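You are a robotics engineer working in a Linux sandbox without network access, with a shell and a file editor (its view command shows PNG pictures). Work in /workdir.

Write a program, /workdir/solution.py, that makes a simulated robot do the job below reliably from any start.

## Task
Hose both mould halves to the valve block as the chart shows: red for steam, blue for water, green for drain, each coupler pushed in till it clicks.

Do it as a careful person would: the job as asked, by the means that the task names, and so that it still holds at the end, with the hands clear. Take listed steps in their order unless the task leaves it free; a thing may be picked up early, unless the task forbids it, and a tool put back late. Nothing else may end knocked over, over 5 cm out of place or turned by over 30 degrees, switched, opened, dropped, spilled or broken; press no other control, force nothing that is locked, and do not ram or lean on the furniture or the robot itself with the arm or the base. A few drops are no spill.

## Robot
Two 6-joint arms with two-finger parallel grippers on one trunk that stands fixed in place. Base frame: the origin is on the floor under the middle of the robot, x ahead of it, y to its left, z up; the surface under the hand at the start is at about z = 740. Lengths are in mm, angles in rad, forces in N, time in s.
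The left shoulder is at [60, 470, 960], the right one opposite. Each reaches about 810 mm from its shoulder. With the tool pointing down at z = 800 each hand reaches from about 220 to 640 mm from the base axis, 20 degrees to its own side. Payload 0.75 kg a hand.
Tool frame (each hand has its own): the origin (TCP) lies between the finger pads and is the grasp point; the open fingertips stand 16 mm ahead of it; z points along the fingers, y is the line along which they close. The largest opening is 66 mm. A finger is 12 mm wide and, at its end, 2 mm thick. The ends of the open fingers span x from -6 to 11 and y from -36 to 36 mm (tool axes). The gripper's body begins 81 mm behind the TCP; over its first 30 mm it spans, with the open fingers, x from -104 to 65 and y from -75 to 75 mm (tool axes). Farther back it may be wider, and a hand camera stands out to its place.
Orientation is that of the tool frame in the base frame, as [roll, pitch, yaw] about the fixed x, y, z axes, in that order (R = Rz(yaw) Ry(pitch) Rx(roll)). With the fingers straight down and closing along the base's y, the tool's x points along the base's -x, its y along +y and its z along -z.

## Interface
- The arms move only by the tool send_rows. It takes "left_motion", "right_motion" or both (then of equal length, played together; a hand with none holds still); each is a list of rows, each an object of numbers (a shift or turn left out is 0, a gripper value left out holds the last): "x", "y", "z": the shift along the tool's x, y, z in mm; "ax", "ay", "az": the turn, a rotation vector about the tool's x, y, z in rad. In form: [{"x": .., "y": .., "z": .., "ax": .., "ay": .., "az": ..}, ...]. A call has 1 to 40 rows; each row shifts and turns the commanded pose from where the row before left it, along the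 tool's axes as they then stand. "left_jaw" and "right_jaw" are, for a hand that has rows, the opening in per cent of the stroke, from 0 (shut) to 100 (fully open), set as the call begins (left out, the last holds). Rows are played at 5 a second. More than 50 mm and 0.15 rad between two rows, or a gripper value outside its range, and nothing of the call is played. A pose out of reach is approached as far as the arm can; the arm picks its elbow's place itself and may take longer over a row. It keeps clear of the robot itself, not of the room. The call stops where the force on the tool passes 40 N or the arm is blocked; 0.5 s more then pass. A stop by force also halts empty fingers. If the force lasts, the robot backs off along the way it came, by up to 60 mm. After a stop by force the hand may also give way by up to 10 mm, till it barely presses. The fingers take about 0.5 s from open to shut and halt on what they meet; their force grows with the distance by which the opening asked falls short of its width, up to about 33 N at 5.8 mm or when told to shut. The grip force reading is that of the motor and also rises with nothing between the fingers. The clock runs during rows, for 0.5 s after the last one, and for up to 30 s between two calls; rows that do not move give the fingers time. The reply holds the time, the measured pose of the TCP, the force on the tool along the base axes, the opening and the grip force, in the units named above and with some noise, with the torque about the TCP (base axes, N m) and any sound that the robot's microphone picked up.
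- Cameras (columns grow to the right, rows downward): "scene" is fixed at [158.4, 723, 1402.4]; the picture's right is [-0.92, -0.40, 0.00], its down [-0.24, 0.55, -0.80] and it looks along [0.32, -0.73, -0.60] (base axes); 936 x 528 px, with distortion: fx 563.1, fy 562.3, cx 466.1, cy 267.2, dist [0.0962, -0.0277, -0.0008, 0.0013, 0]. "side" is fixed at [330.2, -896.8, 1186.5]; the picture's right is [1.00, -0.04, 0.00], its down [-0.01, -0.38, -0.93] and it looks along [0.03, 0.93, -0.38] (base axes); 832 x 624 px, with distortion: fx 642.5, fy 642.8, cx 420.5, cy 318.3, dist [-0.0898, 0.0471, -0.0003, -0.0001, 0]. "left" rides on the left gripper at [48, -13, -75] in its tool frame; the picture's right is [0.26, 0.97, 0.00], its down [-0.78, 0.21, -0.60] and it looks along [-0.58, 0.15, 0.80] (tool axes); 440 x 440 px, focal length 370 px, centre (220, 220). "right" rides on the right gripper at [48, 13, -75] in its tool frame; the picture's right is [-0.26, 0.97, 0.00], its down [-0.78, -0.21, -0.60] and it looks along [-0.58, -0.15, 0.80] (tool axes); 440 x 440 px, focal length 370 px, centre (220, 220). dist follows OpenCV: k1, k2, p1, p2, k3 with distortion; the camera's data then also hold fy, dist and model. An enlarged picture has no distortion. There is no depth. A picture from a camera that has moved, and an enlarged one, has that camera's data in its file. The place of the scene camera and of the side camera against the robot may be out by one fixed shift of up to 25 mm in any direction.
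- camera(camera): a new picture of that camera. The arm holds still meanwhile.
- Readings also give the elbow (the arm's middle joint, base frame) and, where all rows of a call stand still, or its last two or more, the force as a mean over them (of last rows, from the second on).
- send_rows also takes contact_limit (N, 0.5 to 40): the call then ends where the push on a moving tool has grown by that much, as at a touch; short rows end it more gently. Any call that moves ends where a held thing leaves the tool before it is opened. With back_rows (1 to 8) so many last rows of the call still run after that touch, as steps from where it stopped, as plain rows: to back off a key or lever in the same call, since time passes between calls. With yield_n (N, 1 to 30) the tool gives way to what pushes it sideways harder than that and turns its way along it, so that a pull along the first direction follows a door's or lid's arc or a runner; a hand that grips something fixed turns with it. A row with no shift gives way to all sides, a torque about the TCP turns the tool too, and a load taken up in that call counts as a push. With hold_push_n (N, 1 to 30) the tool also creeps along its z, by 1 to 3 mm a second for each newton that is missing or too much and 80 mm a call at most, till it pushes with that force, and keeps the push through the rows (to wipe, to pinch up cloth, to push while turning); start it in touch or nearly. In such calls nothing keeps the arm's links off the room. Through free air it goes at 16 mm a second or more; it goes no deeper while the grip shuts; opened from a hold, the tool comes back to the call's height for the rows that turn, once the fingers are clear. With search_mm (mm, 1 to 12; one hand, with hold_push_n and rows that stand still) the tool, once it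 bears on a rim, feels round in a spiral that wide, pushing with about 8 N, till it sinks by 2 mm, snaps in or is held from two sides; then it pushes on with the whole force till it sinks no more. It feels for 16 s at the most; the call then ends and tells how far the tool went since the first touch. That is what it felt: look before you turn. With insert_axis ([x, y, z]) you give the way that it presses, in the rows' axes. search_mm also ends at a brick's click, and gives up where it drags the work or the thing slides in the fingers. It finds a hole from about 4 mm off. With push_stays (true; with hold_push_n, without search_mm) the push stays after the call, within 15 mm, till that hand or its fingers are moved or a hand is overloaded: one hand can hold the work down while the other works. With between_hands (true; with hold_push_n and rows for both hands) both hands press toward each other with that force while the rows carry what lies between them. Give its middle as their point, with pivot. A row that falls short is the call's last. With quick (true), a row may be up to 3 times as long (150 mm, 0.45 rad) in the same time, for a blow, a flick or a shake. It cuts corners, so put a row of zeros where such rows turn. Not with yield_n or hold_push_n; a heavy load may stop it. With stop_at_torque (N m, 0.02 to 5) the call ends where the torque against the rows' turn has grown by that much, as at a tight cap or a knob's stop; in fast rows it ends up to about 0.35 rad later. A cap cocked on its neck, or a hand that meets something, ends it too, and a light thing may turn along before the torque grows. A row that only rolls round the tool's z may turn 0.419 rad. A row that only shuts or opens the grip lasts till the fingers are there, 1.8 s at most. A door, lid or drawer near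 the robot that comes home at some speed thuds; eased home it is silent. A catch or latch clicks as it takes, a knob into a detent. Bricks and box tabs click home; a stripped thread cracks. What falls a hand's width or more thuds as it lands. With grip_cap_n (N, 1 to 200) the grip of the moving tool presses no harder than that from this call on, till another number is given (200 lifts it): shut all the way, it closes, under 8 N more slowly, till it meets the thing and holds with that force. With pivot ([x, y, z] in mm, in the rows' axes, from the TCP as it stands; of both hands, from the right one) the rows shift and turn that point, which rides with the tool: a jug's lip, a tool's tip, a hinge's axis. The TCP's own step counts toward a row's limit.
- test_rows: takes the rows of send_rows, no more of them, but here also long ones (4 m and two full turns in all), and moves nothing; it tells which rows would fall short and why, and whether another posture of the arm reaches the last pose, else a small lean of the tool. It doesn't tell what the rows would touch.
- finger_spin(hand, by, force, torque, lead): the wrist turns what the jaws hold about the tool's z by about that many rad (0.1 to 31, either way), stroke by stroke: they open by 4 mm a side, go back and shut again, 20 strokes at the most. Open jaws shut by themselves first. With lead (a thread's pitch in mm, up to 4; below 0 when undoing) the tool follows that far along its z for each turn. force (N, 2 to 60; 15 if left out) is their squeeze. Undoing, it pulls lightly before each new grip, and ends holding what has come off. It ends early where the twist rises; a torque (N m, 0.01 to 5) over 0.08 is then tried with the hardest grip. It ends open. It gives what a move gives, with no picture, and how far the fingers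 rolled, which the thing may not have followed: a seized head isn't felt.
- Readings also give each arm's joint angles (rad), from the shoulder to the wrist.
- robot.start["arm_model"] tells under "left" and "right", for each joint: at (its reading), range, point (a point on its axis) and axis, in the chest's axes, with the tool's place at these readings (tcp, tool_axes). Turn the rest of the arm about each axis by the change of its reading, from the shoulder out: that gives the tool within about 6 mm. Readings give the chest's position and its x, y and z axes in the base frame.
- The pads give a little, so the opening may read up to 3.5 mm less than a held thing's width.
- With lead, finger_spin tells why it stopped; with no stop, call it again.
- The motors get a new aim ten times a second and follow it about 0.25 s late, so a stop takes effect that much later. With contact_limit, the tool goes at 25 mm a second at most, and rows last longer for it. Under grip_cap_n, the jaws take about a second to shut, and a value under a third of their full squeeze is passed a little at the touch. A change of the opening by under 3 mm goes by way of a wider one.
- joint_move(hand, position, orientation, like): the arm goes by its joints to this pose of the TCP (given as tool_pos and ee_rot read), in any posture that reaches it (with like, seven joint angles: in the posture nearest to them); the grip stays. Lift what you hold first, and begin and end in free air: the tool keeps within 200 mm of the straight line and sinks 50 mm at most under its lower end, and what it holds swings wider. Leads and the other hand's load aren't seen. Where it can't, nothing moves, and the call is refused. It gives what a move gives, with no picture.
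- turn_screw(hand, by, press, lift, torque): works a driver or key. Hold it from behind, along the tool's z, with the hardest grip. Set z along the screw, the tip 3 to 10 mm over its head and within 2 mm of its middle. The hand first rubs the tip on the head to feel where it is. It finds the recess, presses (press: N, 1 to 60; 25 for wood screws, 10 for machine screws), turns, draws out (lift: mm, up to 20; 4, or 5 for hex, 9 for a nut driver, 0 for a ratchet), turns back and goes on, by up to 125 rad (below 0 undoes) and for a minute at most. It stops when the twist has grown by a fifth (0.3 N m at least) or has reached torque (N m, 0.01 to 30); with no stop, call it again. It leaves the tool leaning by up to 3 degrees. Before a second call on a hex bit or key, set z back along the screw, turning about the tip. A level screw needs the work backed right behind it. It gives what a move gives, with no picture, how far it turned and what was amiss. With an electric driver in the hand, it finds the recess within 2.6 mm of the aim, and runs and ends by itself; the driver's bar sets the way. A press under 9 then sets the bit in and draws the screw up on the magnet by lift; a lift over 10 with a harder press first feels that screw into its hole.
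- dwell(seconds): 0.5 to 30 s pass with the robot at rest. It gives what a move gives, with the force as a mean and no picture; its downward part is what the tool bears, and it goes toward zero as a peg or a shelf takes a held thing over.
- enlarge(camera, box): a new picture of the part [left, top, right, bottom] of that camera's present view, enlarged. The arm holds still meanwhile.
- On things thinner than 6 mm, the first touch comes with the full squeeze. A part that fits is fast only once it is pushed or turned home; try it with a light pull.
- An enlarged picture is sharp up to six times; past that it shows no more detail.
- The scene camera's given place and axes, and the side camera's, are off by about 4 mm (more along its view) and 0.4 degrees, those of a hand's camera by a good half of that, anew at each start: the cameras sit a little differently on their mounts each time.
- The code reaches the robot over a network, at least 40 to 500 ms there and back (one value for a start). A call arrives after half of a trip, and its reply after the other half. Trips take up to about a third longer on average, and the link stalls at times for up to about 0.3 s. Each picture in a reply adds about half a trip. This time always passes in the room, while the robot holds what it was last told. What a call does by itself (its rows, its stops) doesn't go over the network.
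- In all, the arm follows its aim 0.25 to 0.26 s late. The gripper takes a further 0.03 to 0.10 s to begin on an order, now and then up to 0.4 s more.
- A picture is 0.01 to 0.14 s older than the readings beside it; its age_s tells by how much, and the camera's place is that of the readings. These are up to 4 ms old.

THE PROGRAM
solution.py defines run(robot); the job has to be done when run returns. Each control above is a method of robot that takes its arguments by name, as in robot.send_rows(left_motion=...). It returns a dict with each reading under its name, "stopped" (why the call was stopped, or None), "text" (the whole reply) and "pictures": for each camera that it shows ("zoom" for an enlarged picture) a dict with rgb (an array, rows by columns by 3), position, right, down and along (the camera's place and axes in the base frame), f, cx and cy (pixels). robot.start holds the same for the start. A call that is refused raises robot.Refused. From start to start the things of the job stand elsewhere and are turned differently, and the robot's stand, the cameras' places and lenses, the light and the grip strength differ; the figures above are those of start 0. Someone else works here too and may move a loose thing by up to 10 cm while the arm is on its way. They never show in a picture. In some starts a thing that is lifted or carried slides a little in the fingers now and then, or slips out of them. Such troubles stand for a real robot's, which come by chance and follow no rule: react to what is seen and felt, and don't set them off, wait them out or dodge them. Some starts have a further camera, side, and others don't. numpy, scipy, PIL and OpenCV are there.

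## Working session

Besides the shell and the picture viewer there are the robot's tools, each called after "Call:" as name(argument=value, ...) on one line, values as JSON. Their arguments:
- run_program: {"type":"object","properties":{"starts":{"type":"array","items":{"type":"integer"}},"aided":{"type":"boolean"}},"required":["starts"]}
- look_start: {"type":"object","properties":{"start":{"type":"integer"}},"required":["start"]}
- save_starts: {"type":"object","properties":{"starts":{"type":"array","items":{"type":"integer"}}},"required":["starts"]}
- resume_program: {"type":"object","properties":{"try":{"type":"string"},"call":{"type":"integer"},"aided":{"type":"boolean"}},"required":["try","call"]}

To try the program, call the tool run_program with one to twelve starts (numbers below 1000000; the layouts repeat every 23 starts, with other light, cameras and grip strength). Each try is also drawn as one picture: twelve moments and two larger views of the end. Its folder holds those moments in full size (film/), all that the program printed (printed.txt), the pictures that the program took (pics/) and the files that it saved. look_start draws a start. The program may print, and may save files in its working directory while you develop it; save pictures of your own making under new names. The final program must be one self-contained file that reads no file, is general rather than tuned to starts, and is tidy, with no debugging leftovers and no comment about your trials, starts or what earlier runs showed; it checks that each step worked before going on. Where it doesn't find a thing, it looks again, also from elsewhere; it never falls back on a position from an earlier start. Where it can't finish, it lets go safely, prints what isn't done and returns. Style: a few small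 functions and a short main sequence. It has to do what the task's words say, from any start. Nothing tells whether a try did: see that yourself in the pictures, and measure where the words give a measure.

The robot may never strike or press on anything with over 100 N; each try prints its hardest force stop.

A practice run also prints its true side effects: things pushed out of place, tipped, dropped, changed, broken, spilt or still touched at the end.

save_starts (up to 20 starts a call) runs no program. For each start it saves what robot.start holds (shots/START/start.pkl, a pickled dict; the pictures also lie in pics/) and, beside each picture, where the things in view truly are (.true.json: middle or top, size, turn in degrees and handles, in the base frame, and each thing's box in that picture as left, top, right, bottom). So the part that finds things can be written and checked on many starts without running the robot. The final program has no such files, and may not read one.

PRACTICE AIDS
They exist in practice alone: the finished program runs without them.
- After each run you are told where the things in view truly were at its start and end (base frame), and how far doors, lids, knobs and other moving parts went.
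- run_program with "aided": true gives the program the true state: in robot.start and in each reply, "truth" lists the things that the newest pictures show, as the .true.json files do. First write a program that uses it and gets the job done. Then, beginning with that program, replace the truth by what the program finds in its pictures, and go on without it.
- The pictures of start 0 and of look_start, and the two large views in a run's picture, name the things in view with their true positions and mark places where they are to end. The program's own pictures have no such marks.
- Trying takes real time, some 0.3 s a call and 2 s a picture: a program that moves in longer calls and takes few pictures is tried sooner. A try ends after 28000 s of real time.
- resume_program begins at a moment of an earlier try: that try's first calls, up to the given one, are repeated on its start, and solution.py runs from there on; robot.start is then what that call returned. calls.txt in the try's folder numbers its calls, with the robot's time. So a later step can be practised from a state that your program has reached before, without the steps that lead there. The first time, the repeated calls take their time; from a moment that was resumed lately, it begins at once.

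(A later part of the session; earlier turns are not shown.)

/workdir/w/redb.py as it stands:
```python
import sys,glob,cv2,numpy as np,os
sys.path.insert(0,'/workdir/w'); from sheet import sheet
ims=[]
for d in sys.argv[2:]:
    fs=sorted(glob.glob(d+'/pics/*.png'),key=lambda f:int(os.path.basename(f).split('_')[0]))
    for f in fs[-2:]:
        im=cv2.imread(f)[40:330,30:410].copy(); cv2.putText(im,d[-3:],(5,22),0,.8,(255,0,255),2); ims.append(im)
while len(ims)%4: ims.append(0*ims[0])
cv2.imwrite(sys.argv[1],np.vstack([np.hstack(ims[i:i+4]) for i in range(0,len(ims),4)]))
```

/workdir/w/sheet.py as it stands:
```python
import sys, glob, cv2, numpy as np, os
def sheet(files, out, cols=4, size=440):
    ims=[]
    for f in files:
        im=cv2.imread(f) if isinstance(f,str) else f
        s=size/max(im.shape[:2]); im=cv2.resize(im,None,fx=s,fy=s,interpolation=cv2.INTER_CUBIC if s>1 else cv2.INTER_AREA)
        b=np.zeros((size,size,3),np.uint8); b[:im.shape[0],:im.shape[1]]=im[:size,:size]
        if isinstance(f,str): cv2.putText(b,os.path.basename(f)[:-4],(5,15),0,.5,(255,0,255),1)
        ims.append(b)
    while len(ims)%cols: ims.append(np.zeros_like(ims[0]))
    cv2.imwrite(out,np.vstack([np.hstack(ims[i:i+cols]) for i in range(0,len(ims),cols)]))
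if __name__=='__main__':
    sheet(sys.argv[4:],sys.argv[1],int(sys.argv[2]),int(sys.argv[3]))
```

View /tmp/s.jpg

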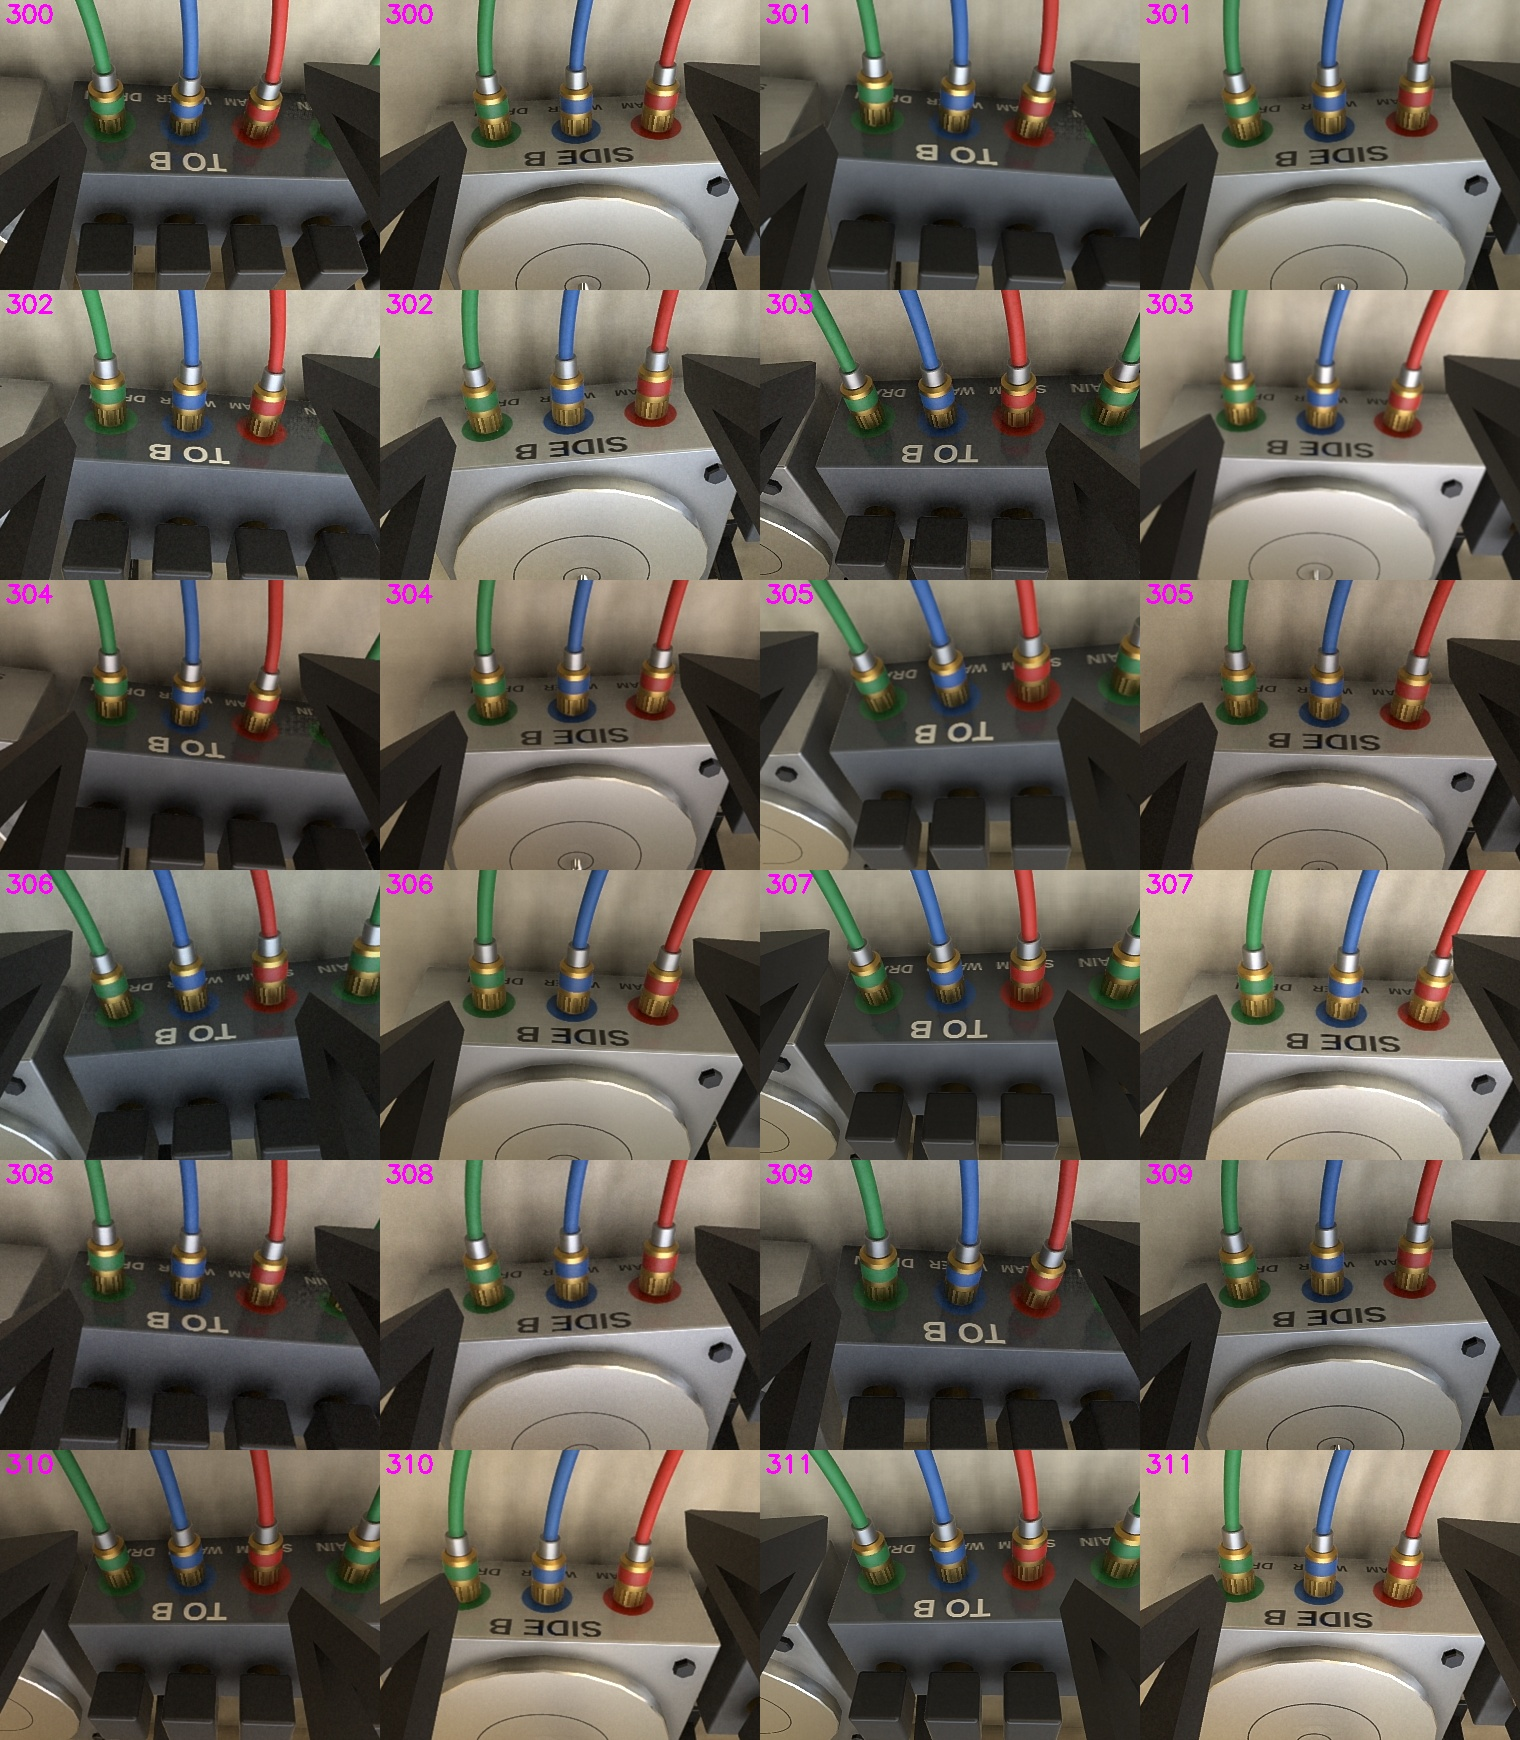

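Call:
run_program(starts=[312,313,314,315,316,317,318,319,320,321,322,340])

```text
start 312: the program ran to its end; ended at 815 s after 599 calls; force stops 1, the hardest at 40 N; side effects: none; picture: runs/029_start312/film.png
truly, at the start (base frame, mm): green hose middle [261.0, 473.0, 745.0]; green coupler middle [379.0, 447.0, 749.0], turned -120.0 degrees; green coupler middle [343.0, 384.0, 749.0], turned -120.0 degrees; red hose middle [299.0, 241.0, 745.0]; red coupler middle [393.0, 316.0, 749.0], turned -69.0 degrees; red coupler middle [419.0, 249.0, 749.0], turned -69.0 degrees; blue hose middle [379.0, 96.0, 745.0]; blue coupler middle [479.0, 162.0, 749.0], turned -74.0 degrees; blue coupler middle [500.0, 93.0, 749.0], turned -74.0 degrees; green hose middle [333.0, -5.0, 745.0]; green coupler middle [447.0, 39.0, 749.0], turned -85.0 degrees; green coupler middle [447.0, -32.0, 749.0], turned -85.0 degrees; blue hose middle [349.0, -136.0, 745.0]; blue coupler middle [453.0, -77.0, 749.0], turned -78.0 degrees; blue coupler middle [469.0, -147.0, 749.0], turned -78.0 degrees; red hose middle [313.0, -316.0, 745.0]
truly, at the end (base frame, mm): green hose middle [449.0, 197.0, 764.0]; green coupler middle [556.0, 289.0, 780.0], turned -88.0 degrees; green coupler middle [556.0, 107.0, 780.0], turned -92.0 degrees; red hose middle [449.0, 288.0, 769.0]; red coupler middle [556.0, 389.0, 780.0], turned -89.0 degrees; red coupler middle [556.0, 199.0, 780.0], turned -91.0 degrees; blue hose middle [449.0, 246.0, 766.0]; blue coupler middle [556.0, 340.0, 780.0], turned -90.0 degrees; blue coupler middle [555.0, 153.0, 780.0], turned -92.0 degrees; green hose middle [449.0, -135.0, 769.0]; green coupler middle [556.0, -39.0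, 780.0], turned -88.0 degrees; green coupler middle [556.0, -230.0, 780.0], turned -91.0 degrees; blue hose middle [449.0, -86.0, 768.0]; blue coupler middle [556.0, 7.0, 780.0], turned -88.0 degrees; blue coupler middle [556.0, -180.0, 780.0], turned -91.0 degrees; red hose middle [448.0, -38.0, 767.0]
red hose A: the coupler has slid in the fingers.
red hose A: the port is out of reach with this grip.
red hose A: the fingers did not close on the hose.
red hose A: the hose is caught.

start 313: the program ran to its end; ended at 574 s after 506 calls; force stops 0; side effects: none; picture: runs/029_start313/film.png
truly, at the start (base frame, mm): green hose middle [353.0, 416.0, 745.0]; green coupler middle [441.0, 499.0, 749.0], turned -64.0 degrees; green coupler middle [473.0, 435.0, 749.0], turned -65.0 degrees; red hose middle [303.0, 301.0, 754.0]; red coupler middle [414.0, 294.0, 750.0], turned 100.0 degrees; red coupler middle [407.0, 268.0, 750.0], turned 59.0 degrees; blue hose middle [355.0, 214.0, 745.0]; blue coupler middle [472.0, 181.0, 749.0], turned -121.0 degrees; blue coupler middle [432.0, 124.0, 749.0], turned -121.0 degrees; green hose middle [313.0, -16.0, 745.0]; green coupler middle [418.0, 42.0, 749.0], turned -79.0 degrees; green coupler middle [433.0, -28.0, 749.0], turned -78.0 degrees; blue hose middle [398.0, -129.0, 745.0]; blue coupler middle [517.0, -118.0, 749.0], turned -102.0 degrees; blue coupler middle [502.0, -189.0, 749.0], turned -102.0 degrees; red hose middle [266.0, -163.0, 747.0]
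truly, at the end (base frame, mm): green hose middle [449.0, 197.0, 765.0]; green coupler middle [556.0, 289.0, 780.0], turned -89.0 degrees; green coupler middle [556.0, 107.0, 780.0], turned -91.0 degrees; red hose middle [449.0, 293.0, 770.0]; red coupler middle [556.0, 389.0, 780.0], turned -89.0 degrees; red coupler middle [556.0, 199.0, 780.0], turned -92.0 degrees; blue hose middle [449.0, 245.0, 767.0]; blue coupler middle [556.0, 339.0, 780.0], turned -88.0 degrees; blue coupler middle [556.0, 153.0, 780.0], turned -91.0 degrees; green hose middle [449.0, -134.0, 772.0]; green coupler middle [556.0, -39.0, 780.0], turned -88.0 degrees; green coupler middle [556.0, -230.0, 780.0], turned -91.0 degrees; blue hose middle [449.0, -85.0, 772.0]; blue coupler middle [556.0, 7.0, 780.0], turned -88.0 degrees; blue coupler middle [556.0, -179.0, 780.0], turned -92.0 degrees; red hose middle [448.0, -38.0, 770.0]

start 314: the program ran to its end; ended at 723 s after 475 calls; force stops 0; side effects: none; picture: runs/029_start314/film.png
truly, at the start (base frame, mm): green hose middle [393.0, 414.0, 745.0]; green coupler middle [512.0, 400.0, 749.0], turned -114.0 degrees; green coupler middle [483.0, 334.0, 749.0], turned -114.0 degrees; red hose middle [313.0, 276.0, 745.0]; red coupler middle [433.0, 274.0, 749.0], turned -108.0 degrees; red coupler middle [411.0, 205.0, 749.0], turned -108.0 degrees; blue hose middle [405.0, 136.0, 745.0]; blue coupler middle [520.0, 171.0, 749.0], turned -90.0 degrees; blue coupler middle [519.0, 99.0, 749.0], turned -90.0 degrees; green hose middle [400.0, -115.0, 748.0]; green coupler middle [481.0, -22.0, 749.0], turned -61.0 degrees; green coupler middle [514.0, -87.0, 749.0], turned -61.0 degrees; blue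 hose middle [361.0, -209.0, 748.0]; blue coupler middle [441.0, -120.0, 749.0], turned -56.0 degrees; blue coupler middle [459.0, -155.0, 750.0], turned -43.0 degrees; red hose middle [367.0, -304.0, 745.0]
truly, at the end (base frame, mm): green hose middle [449.0, 146.0, 765.0]; green coupler middle [556.0, 239.0, 780.0], turned -89.0 degrees; green coupler middle [556.0, 56.0, 780.0], turned -91.0 degrees; red hose middle [449.0, 243.0, 769.0]; red coupler middle [556.0, 340.0, 780.0], turned -89.0 degrees; red coupler middle [556.0, 148.0, 780.0], turned -91.0 degrees; blue hose middle [449.0, 194.0, 767.0]; blue coupler middle [556.0, 290.0, 780.0], turned -89.0 degrees; blue coupler middle [556.0, 102.0, 780.0], turned -91.0 degrees; green hose middle [450.0, -188.0, 770.0]; green coupler middle [556.0, -88.0, 780.0], turned -89.0 degrees; green coupler middle [556.0, -280.0, 780.0], turned -91.0 degrees; blue hose middle [449.0, -135.0, 767.0]; blue coupler middle [556.0, -42.0, 780.0], turned -89.0 degrees; blue coupler middle [556.0, -229.0, 780.0], turned -91.0 degrees; red hose middle [449.0, -88.0, 766.0]

start 315: the program ran to its end; ended at 724 s after 554 calls; force stops 1, the hardest at 40 N; side effects: none; picture: runs/029_start315/film.png
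truly, at the start (base frame, mm): green hose middle [454.0, 496.0, 745.0]; green coupler middle [567.0, 538.0, 749.0], turned -87.0 degrees; green coupler middle [571.0, 466.0, 749.0], turned -87.0 degrees; red hose middle [314.0, 273.0, 745.0]; red coupler middle [413.0, 342.0, 749.0], turned -73.0 degrees; red coupler middle [435.0, 273.0, 749.0], turned -73.0 degrees; blue hose middle [365.0, 105.0, 745.0]; blue coupler middle [455.0, 185.0, 749.0], turned -65.0 degrees; blue coupler middle [485.0, 120.0, 749.0], turned -65.0 degrees; green hose middle [340.0, -5.0, 745.0]; green coupler middle [456.0, 25.0, 749.0], turned -93.0 degrees; green coupler middle [453.0, -47.0, 749.0], turned -93.0 degrees; blue hose middle [391.0, -176.0, 745.0]; blue coupler middle [498.0, -121.0, 749.0], turned -80.0 degrees; blue coupler middle [511.0, -192.0, 749.0], turned -80.0 degrees; red hose middle [425.0, -369.0, 745.0]
truly, at the end (base frame, mm): green hose middle [449.0, 197.0, 765.0]; green coupler middle [556.0, 289.0, 780.0], turned -89.0 degrees; green coupler middle [556.0, 107.0, 780.0], turned -91.0 degrees; red hose middle [449.0, 293.0, 769.0]; red coupler middle [556.0, 390.0, 780.0], turned -89.0 degrees; red coupler middle [556.0, 199.0, 780.0], turned -92.0 degrees; blue hose middle [449.0, 244.0, 767.0]; blue coupler middle [556.0, 339.0, 780.0], turned -89.0 degrees; blue coupler middle [556.0, 153.0, 780.0], turned -91.0 degrees; green hose middle [449.0, -135.0, 769.0]; green coupler middle [556.0, -39.0, 780.0], turned -88.0 degrees; green coupler middle [556.0, -230.0, 780.0], turned -91.0 degrees; blue hose middle [449.0, -86.0, 768.0]; blue coupler middle [556.0, 7.0, 780.0], turned -88.0 degrees; blue coupler middle [556.0, -179.0, 780.0], turned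 -91.0 degrees; red hose middle [448.0, -38.0, 768.0]
red hose B: a move was stopped.
green hose A: a move was stopped.

start 316: the program ran to its end; ended at 663 s after 563 calls; force stops 3, the hardest at 40 N; side effects: none; picture: runs/029_start316/film.png
truly, at the start (base frame, mm): green hose middle [394.0, 468.0, 745.0]; green coupler middle [514.0, 462.0, 749.0], turned -110.0 degrees; green coupler middle [489.0, 394.0, 749.0], turned -110.0 degrees; red hose middle [379.0, 282.0, 745.0]; red coupler middle [488.0, 333.0, 749.0], turned -83.0 degrees; red coupler middle [497.0, 261.0, 749.0], turned -82.0 degrees; blue hose middle [343.0, 72.0, 745.0]; blue coupler middle [428.0, 157.0, 749.0], turned -62.0 degrees; blue coupler middle [461.0, 93.0, 749.0], turned -62.0 degrees; green hose middle [367.0, -71.0, 745.0]; green coupler middle [485.0, -32.0, 749.0], turned -87.0 degrees; green coupler middle [480.0, -109.0, 749.0], turned -89.0 degrees; blue hose middle [293.0, -264.0, 745.0]; blue coupler middle [332.0, -147.0, 749.0], turned -36.0 degrees; blue coupler middle [402.0, -207.0, 749.0], turned -44.0 degrees; red hose middle [393.0, -375.0, 745.0]
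truly, at the end (base frame, mm): green hose middle [449.0, 149.0, 763.0]; green coupler middle [556.0, 240.0, 780.0], turned -89.0 degrees; green coupler middle [556.0, 57.0, 780.0], turned -91.0 degrees; red hose middle [449.0, 243.0, 770.0]; red coupler middle [556.0, 340.0, 780.0], turned -90.0 degrees; red coupler middle [556.0, 148.0, 780.0], turned -91.0 degrees; blue hose middle [449.0, 195.0, 767.0]; blue coupler middle [556.0, 289.0, 780.0], turned -89.0 degrees; blue coupler middle [556.0, 103.0, 780.0], turned -92.0 degrees; green hose middle [450.0, -184.0, 767.0]; green coupler middle [556.0, -89.0, 780.0], turned -89.0 degrees; green coupler middle [556.0, -279.0, 780.0], turned -91.0 degrees; blue hose middle [450.0, -135.0, 765.0]; blue coupler middle [556.0, -43.0, 780.0], turned -88.0 degrees; blue coupler middle [556.0, -229.0, 780.0], turned -91.0 degrees; red hose middle [449.0, -88.0, 764.0]
green hose A: the port is out of reach with this grip.

start 317: the program ran to its end; ended at 781 s after 570 calls; force stops 0; side effects: none; picture: runs/029_start317/film.png
truly, at the start (base frame, mm): green hose middle [345.0, 485.0, 747.0]; green coupler middle [457.0, 514.0, 749.0], turned -91.0 degrees; green coupler middle [458.0, 482.0, 750.0], turned -74.0 degrees; red hose middle [385.0, 431.0, 749.0]; red coupler middle [498.0, 398.0, 749.0], turned -121.0 degrees; red coupler middle [479.0, 366.0, 750.0], turned -108.0 degrees; blue hose middle [354.0, 247.0, 745.0]; blue coupler middle [470.0, 214.0, 749.0], turned -123.0 degrees; blue coupler middle [431.0, 153.0, 749.0], turned -123.0 degrees; green hose middle [388.0, 137.0, 748.0]; green coupler middle [503.0, 153.0, 749.0], turned -96.0 degrees; green coupler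 middle [496.0, 81.0, 750.0], turned -95.0 degrees; blue hose middle [390.0, 15.0, 745.0]; blue coupler middle [501.0, -31.0, 749.0], turned -130.0 degrees; blue coupler middle [455.0, -86.0, 749.0], turned -130.0 degrees; red hose middle [301.0, -251.0, 745.0]
truly, at the end (base frame, mm): green hose middle [449.0, 248.0, 766.0]; green coupler middle [556.0, 339.0, 780.0], turned -88.0 degrees; green coupler middle [556.0, 157.0, 780.0], turned -91.0 degrees; red hose middle [449.0, 345.0, 776.0]; red coupler middle [556.0, 249.0, 780.0], turned 89.0 degrees; red coupler middle [556.0, 440.0, 780.0], turned 91.0 degrees; blue hose middle [449.0, 294.0, 770.0]; blue coupler middle [556.0, 389.0, 780.0], turned -89.0 degrees; blue coupler middle [556.0, 203.0, 780.0], turned -92.0 degrees; green hose middle [449.0, -79.0, 775.0]; green coupler middle [556.0, 11.0, 780.0], turned -88.0 degrees; green coupler middle [556.0, -180.0, 780.0], turned -91.0 degrees; blue hose middle [449.0, -36.0, 769.0]; blue coupler middle [556.0, 57.0, 780.0], turned -88.0 degrees; blue coupler middle [556.0, -130.0, 780.0], turned -91.0 degrees; red hose middle [449.0, 4.0, 767.0]
red hose B: something is in the way of the fingers.
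red hose B: something is in the way of the fingers.

start 318: the program ran to its end; ended at 780 s after 520 calls; force stops 0; side effects: none; picture: runs/029_start318/film.png
truly, at the start (base frame, mm): green hose middle [353.0, 494.0, 745.0]; green coupler middle [455.0, 557.0, 749.0], turned -76.0 degrees; green coupler middle [473.0, 487.0, 749.0], turned -76.0 degrees; red hose middle [379.0, 391.0, 745.0]; red coupler middle [488.0, 442.0, 749.0], turned -82.0 degrees; red coupler middle [498.0, 371.0, 749.0], turned -82.0 degrees; blue hose middle [325.0, 274.0, 745.0]; blue coupler middle [443.0, 254.0, 749.0], turned -117.0 degrees; blue coupler middle [411.0, 190.0, 749.0], turned -117.0 degrees; green hose middle [401.0, 108.0, 745.0]; green coupler middle [519.0, 85.0, 749.0], turned -118.0 degrees; green coupler middle [485.0, 21.0, 749.0], turned -118.0 degrees; blue hose middle [390.0, -25.0, 745.0]; blue coupler middle [509.0, -43.0, 749.0], turned -116.0 degrees; blue coupler middle [477.0, -108.0, 749.0], turned -116.0 degrees; red hose middle [284.0, -222.0, 745.0]
truly, at the end (base frame, mm): green hose middle [449.0, 246.0, 764.0]; green coupler middle [556.0, 340.0, 780.0], turned -89.0 degrees; green coupler middle [556.0, 157.0, 780.0], turned -92.0 degrees; red hose middle [450.0, 344.0, 766.0]; red coupler middle [556.0, 440.0, 780.0], turned -90.0 degrees; red coupler middle [556.0, 249.0, 780.0], turned -91.0 degrees; blue hose middle [450.0, 295.0, 764.0]; blue coupler middle [556.0, 390.0, 780.0], turned -89.0 degrees; blue coupler middle [556.0, 203.0, 780.0], turned -91.0 degrees; green hose middle [449.0, -83.0, 769.0]; green coupler middle [556.0, 11.0, 780.0], turned -88.0 degrees; green coupler middle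 [556.0, -179.0, 780.0], turned -91.0 degrees; blue hose middle [449.0, -36.0, 769.0]; blue coupler middle [556.0, 57.0, 780.0], turned -88.0 degrees; blue coupler middle [556.0, -129.0, 780.0], turned -91.0 degrees; red hose middle [448.0, 13.0, 768.0]

start 319: the program ran to its end; ended at 744 s after 542 calls; force stops 0; side effects: none; picture: runs/029_start319/film.png
truly, at the start (base frame, mm): green hose middle [404.0, 301.0, 745.0]; green coupler middle [481.0, 394.0, 750.0], turned -57.0 degrees; green coupler middle [520.0, 330.0, 749.0], turned -58.0 degrees; red hose middle [350.0, 331.0, 752.0]; red coupler middle [472.0, 339.0, 751.0], turned -106.0 degrees; red coupler middle [447.0, 253.0, 751.0], turned -112.0 degrees; blue hose middle [399.0, 123.0, 745.0]; blue coupler middle [519.0, 148.0, 749.0], turned -94.0 degrees; blue coupler middle [506.0, 76.0, 749.0], turned -93.0 degrees; green hose middle [321.0, 53.0, 745.0]; green coupler middle [438.0, 21.0, 749.0], turned -122.0 degrees; green coupler middle [398.0, -39.0, 749.0], turned -123.0 degrees; blue hose middle [358.0, -235.0, 745.0]; blue coupler middle [431.0, -140.0, 749.0], turned -55.0 degrees; blue coupler middle [473.0, -199.0, 749.0], turned -55.0 degrees; red hose middle [369.0, -432.0, 745.0]
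truly, at the end (base frame, mm): green hose middle [454.0, 142.0, 762.0]; green coupler middle [556.0, 241.0, 780.0], turned -92.0 degrees; green coupler middle [556.0, 57.0, 780.0], turned -91.0 degrees; red hose middle [450.0, 243.0, 767.0]; red coupler middle [556.0, 340.0, 780.0], turned -89.0 degrees; red coupler middle [556.0, 148.0, 780.0], turned -91.0 degrees; blue hose middle [450.0, 194.0, 763.0]; blue coupler middle [556.0, 289.0, 780.0], turned -89.0 degrees; blue coupler middle [556.0, 103.0, 780.0], turned -92.0 degrees; green hose middle [449.0, -185.0, 769.0]; green coupler middle [556.0, -89.0, 780.0], turned -88.0 degrees; green coupler middle [556.0, -280.0, 780.0], turned -90.0 degrees; blue hose middle [449.0, -135.0, 767.0]; blue coupler middle [556.0, -42.0, 780.0], turned -89.0 degrees; blue coupler middle [556.0, -229.0, 780.0], turned -91.0 degrees; red hose middle [449.0, -88.0, 767.0]
green hose B: something is in the way of the fingers.
green hose A: the coupler has slid in the fingers.

start 320: the program ran to its end; ended at 770 s after 602 calls; force stops 5, the hardest at 46 N; side effects: none; picture: runs/029_start320/film.png
truly, at the start (base frame, mm): green hose middle [277.0, 565.0, 745.0]; green coupler middle [392.0, 527.0, 749.0], turned -126.0 degrees; green coupler middle [350.0, 468.0, 749.0], turned -125.0 degrees; red hose middle [329.0, 362.0, 745.0]; red coupler middle [439.0, 411.0, 749.0], turned -83.0 degrees; red coupler middle [448.0, 340.0, 749.0], turned -83.0 degrees; blue hose middle [278.0, 182.0, 745.0]; blue coupler middle [383.0, 240.0, 749.0], turned -78.0 degrees; blue coupler middle [397.0, 169.0, 749.0], turned -78.0 degrees; green hose middle [301.0, 3.0, 745.0]; green coupler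 middle [398.0, 74.0, 749.0], turned -71.0 degrees; green coupler middle [421.0, 6.0, 749.0], turned -71.0 degrees; blue hose middle [270.0, -134.0, 745.0]; blue coupler middle [348.0, -42.0, 749.0], turned -57.0 degrees; blue coupler middle [387.0, -103.0, 749.0], turned -57.0 degrees; red hose middle [366.0, -294.0, 745.0]
truly, at the end (base frame, mm): green hose middle [403.0, 239.0, 773.0]; green coupler middle [506.0, 340.0, 780.0], turned -90.0 degrees; green coupler middle [506.0, 156.0, 779.0], turned -91.0 degrees; red hose middle [399.0, 343.0, 781.0]; red coupler middle [506.0, 440.0, 780.0], turned -89.0 degrees; red coupler middle [506.0, 248.0, 780.0], turned -91.0 degrees; blue hose middle [399.0, 297.0, 767.0]; blue coupler middle [506.0, 389.0, 780.0], turned -88.0 degrees; blue coupler middle [506.0, 203.0, 780.0], turned -92.0 degrees; green hose middle [399.0, -84.0, 770.0]; green coupler middle [506.0, 11.0, 780.0], turned -88.0 degrees; green coupler middle [506.0, -180.0, 780.0], turned -91.0 degrees; blue hose middle [399.0, -36.0, 769.0]; blue coupler middle [506.0, 57.0, 780.0], turned -88.0 degrees; blue coupler middle [506.0, -129.0, 780.0], turned -91.0 degrees; red hose middle [399.0, 10.0, 766.0]
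blue hose B: a move was stopped.
blue hose A: the coupler has slid in the fingers.

start 321: the program ran to its end; ended at 806 s after 502 calls; force stops 0; side effects: none; picture: runs/029_start321/film.png
truly, at the start (base frame, mm): green hose middle [347.0, 344.0, 745.0]; green coupler middle [445.0, 413.0, 749.0], turned -72.0 degrees; green coupler middle [467.0, 345.0, 749.0], turned -72.0 degrees; red hose middle [295.0, 185.0, 745.0]; red coupler middle [414.0, 197.0, 749.0], turned -101.0 degrees; red coupler middle [400.0, 127.0, 749.0], turned -101.0 degrees; blue hose middle [275.0, 1.0, 745.0]; blue coupler middle [375.0, 68.0, 749.0], turned -73.0 degrees; blue coupler middle [395.0, -1.0, 749.0], turned -73.0 degrees; green hose middle [329.0, -99.0, 745.0]; green coupler middle [444.0, -64.0, 749.0], turned -90.0 degrees; green coupler middle [444.0, -136.0, 749.0], turned -90.0 degrees; blue hose middle [291.0, -252.0, 745.0]; blue coupler middle [406.0, -217.0, 749.0], turned -90.0 degrees; blue coupler middle [406.0, -289.0, 749.0], turned -90.0 degrees; red hose middle [355.0, -425.0, 745.0]
truly, at the end (base frame, mm): green hose middle [399.0, 96.0, 766.0]; green coupler middle [506.0, 189.0, 780.0], turned -89.0 degrees; green coupler middle [506.0, 7.0, 780.0], turned -92.0 degrees; red hose middle [399.0, 194.0, 769.0]; red coupler middle [506.0, 290.0, 780.0], turned -89.0 degrees; red coupler middle [506.0, 99.0, 780.0], turned -92.0 degrees; blue hose middle [399.0, 145.0, 766.0]; blue coupler middle [506.0, 239.0, 780.0], turned -89.0 degrees; blue coupler middle [506.0, 53.0, 780.0], turned -92.0 degrees; green hose middle [399.0, -235.0, 769.0]; green coupler middle [506.0, -139.0, 780.0], turned -88.0 degrees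; green coupler middle [506.0, -330.0, 780.0], turned -91.0 degrees; blue hose middle [399.0, -185.0, 765.0]; blue coupler middle [506.0, -92.0, 780.0], turned -89.0 degrees; blue coupler middle [506.0, -279.0, 780.0], turned -91.0 degrees; red hose middle [399.0, -138.0, 764.0]
blue hose B: a move was stopped.

start 322: the program ran to its end; ended at 589 s after 488 calls; force stops 0; side effects: none; picture: runs/029_start322/film.png
truly, at the start (base frame, mm): green hose middle [367.0, 251.0, 752.0]; green coupler middle [428.0, 351.0, 749.0], turned -47.0 degrees; green coupler middle [466.0, 316.0, 750.0], turned -40.0 degrees; red hose middle [320.0, 234.0, 749.0]; red coupler middle [438.0, 214.0, 750.0], turned -117.0 degrees; red coupler middle [409.0, 156.0, 749.0], turned -112.0 degrees; blue hose middle [317.0, -11.0, 745.0]; blue coupler middle [416.0, 57.0, 749.0], turned -73.0 degrees; blue coupler middle [437.0, -11.0, 749.0], turned -73.0 degrees; green hose middle [342.0, -106.0, 745.0]; green coupler middle [457.0, -70.0, 749.0], turned -90.0 degrees; green coupler middle [457.0, -142.0, 749.0], turned -90.0 degrees; blue hose middle [273.0, -248.0, 745.0]; blue coupler middle [369.0, -176.0, 749.0], turned -70.0 degrees; blue coupler middle [393.0, -244.0, 749.0], turned -70.0 degrees; red hose middle [362.0, -413.0, 745.0]
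truly, at the end (base frame, mm): green hose middle [398.0, 96.0, 769.0]; green coupler middle [506.0, 189.0, 780.0], turned -88.0 degrees; green coupler middle [506.0, 7.0, 780.0], turned -92.0 degrees; red hose middle [399.0, 195.0, 776.0]; red coupler middle [506.0, 99.0, 780.0], turned 89.0 degrees; red coupler middle [506.0, 290.0, 780.0], turned 91.0 degrees; blue hose middle [399.0, 145.0, 770.0]; blue coupler middle [506.0, 239.0, 780.0], turned -88.0 degrees; blue coupler middle [506.0, 52.0, 780.0], turned -91.0 degrees; green hose middle [399.0, -234.0, 769.0]; green coupler middle [506.0, -138.0, 780.0], turned -89.0 degrees; green coupler middle [506.0, -330.0, 780.0], turned -91.0 degrees; blue hose middle [399.0, -186.0, 767.0]; blue coupler middle [506.0, -93.0, 780.0], turned -89.0 degrees; blue coupler middle [506.0, -279.0, 780.0], turned -91.0 degrees; red hose middle [399.0, -139.0, 764.0]
red hose B: the coupler was pushed aside.

start 340: the program ran to its end; ended at 873 s after 677 calls; force stops 10, the hardest at 40 N; side effects: none; picture: runs/029_start340/film.png
truly, at the start (base frame, mm): green hose middle [345.0, 485.0, 747.0]; green coupler middle [457.0, 514.0, 749.0], turned -91.0 degrees; green coupler middle [458.0, 482.0, 750.0], turned -74.0 degrees; red hose middle [385.0, 431.0, 749.0]; red coupler middle [498.0, 398.0, 749.0], turned -121.0 degrees; red coupler middle [479.0, 366.0, 750.0], turned -108.0 degrees; blue hose middle [354.0, 247.0, 745.0]; blue coupler middle [470.0, 214.0, 749.0], turned -123.0 degrees; blue coupler middle [431.0, 153.0, 749.0], turned -123.0 degrees; green hose middle [388.0, 137.0, 748.0]; green coupler middle [503.0, 153.0, 749.0], turned -96.0 degrees; green coupler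 middle [496.0, 81.0, 750.0], turned -95.0 degrees; blue hose middle [390.0, 15.0, 745.0]; blue coupler middle [501.0, -31.0, 749.0], turned -130.0 degrees; blue coupler middle [455.0, -86.0, 749.0], turned -130.0 degrees; red hose middle [301.0, -251.0, 745.0]
truly, at the end (base frame, mm): green hose middle [449.0, 247.0, 765.0]; green coupler middle [556.0, 339.0, 780.0], turned -89.0 degrees; green coupler middle [556.0, 156.0, 780.0], turned -91.0 degrees; red hose middle [449.0, 343.0, 769.0]; red coupler middle [556.0, 440.0, 780.0], turned -89.0 degrees; red coupler middle [556.0, 248.0, 780.0], turned -91.0 degrees; blue hose middle [449.0, 295.0, 768.0]; blue coupler middle [556.0, 390.0, 780.0], turned -89.0 degrees; blue coupler middle [556.0, 203.0, 780.0], turned -92.0 degrees; green hose middle [449.0, -78.0, 773.0]; green coupler middle [556.0, 11.0, 780.0], turned -88.0 degrees; green coupler middle [556.0, -179.0, 780.0], turned -91.0 degrees; blue hose middle [449.0, -35.0, 768.0]; blue coupler middle [556.0, 57.0, 780.0], turned -87.0 degrees; blue coupler middle [556.0, -129.0, 780.0], turned -91.0 degrees; red hose middle [448.0, 13.0, 768.0]
green hose B: the port is out of reach with this grip.
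green hose A: the coupler does not click in.
```

```bash
cd /workdir/runs/028_start304 && ls pics/*.png | sort -t/ -k2 -n | sed -n 30,58p | tr '\n' ' '; python3 ../../w/sheet.py /tmp/s.jpg 6 260 $(ls pics/*.png | sort -t/ -k2 -n | sed -n 33,56p)
```

```text
pics/102_right.png pics/105_right.png pics/107_right.png pics/110_right.png pics/112_right.png pics/120_right.png pics/127_right.png pics/130_right.png pics/132_right.png pics/134_right.png pics/136_right.png pics/139_right.png pics/141_right.png pics/143_right.png pics/146_right.png pics/148_right.png pics/154_right.png pics/160_right.png pics/165_right.png pics/178_right.png pics/180_right.png pics/183_right.png pics/188_right.png pics/194_right.png pics/198_right.png pics/212_right.png pics/215_right.png pics/217_right.png pics/219_right.png 
```

View /tmp/s.jpg

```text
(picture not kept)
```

```bash
cd /workdir && cmp solution.py w/final_028.py && cmp solution.py runs/029_start340/solution.py && echo same && cd runs && python3 ../w/redb.py /tmp/s.jpg 029_start3* && for d in 029_start3*; do echo $d $(ls $d/pics/*.png | wc -l) $(cat $d/printed.txt | tr '\n' '|'); done; grep -c "Not done\|Stopped early" 02[89]_*/printed.txt | grep -v ':0'
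```

```text
same
029_start312 135 red hose A: the coupler has slid in the fingers.|red hose A: the port is out of reach with this grip.|red hose A: the fingers did not close on the hose.|red hose A: the hose is caught.|
029_start313 109
029_start314 105
029_start315 120 red hose B: a move was stopped.|green hose A: a move was stopped.|
029_start316 115 green hose A: the port is out of reach with this grip.|
029_start317 122 red hose B: something is in the way of the fingers.|red hose B: something is in the way of the fingers.|
029_start318 115
029_start319 119 green hose B: something is in the way of the fingers.|green hose A: the coupler has slid in the fingers.|
029_start320 133 blue hose B: a move was stopped.|blue hose A: the coupler has slid in the fingers.|
029_start321 112 blue hose B: a move was stopped.|
029_start322 109 red hose B: the coupler was pushed aside.|
029_start340 140 green hose B: the port is out of reach with this grip.|green hose A: the coupler does not click in.|
```

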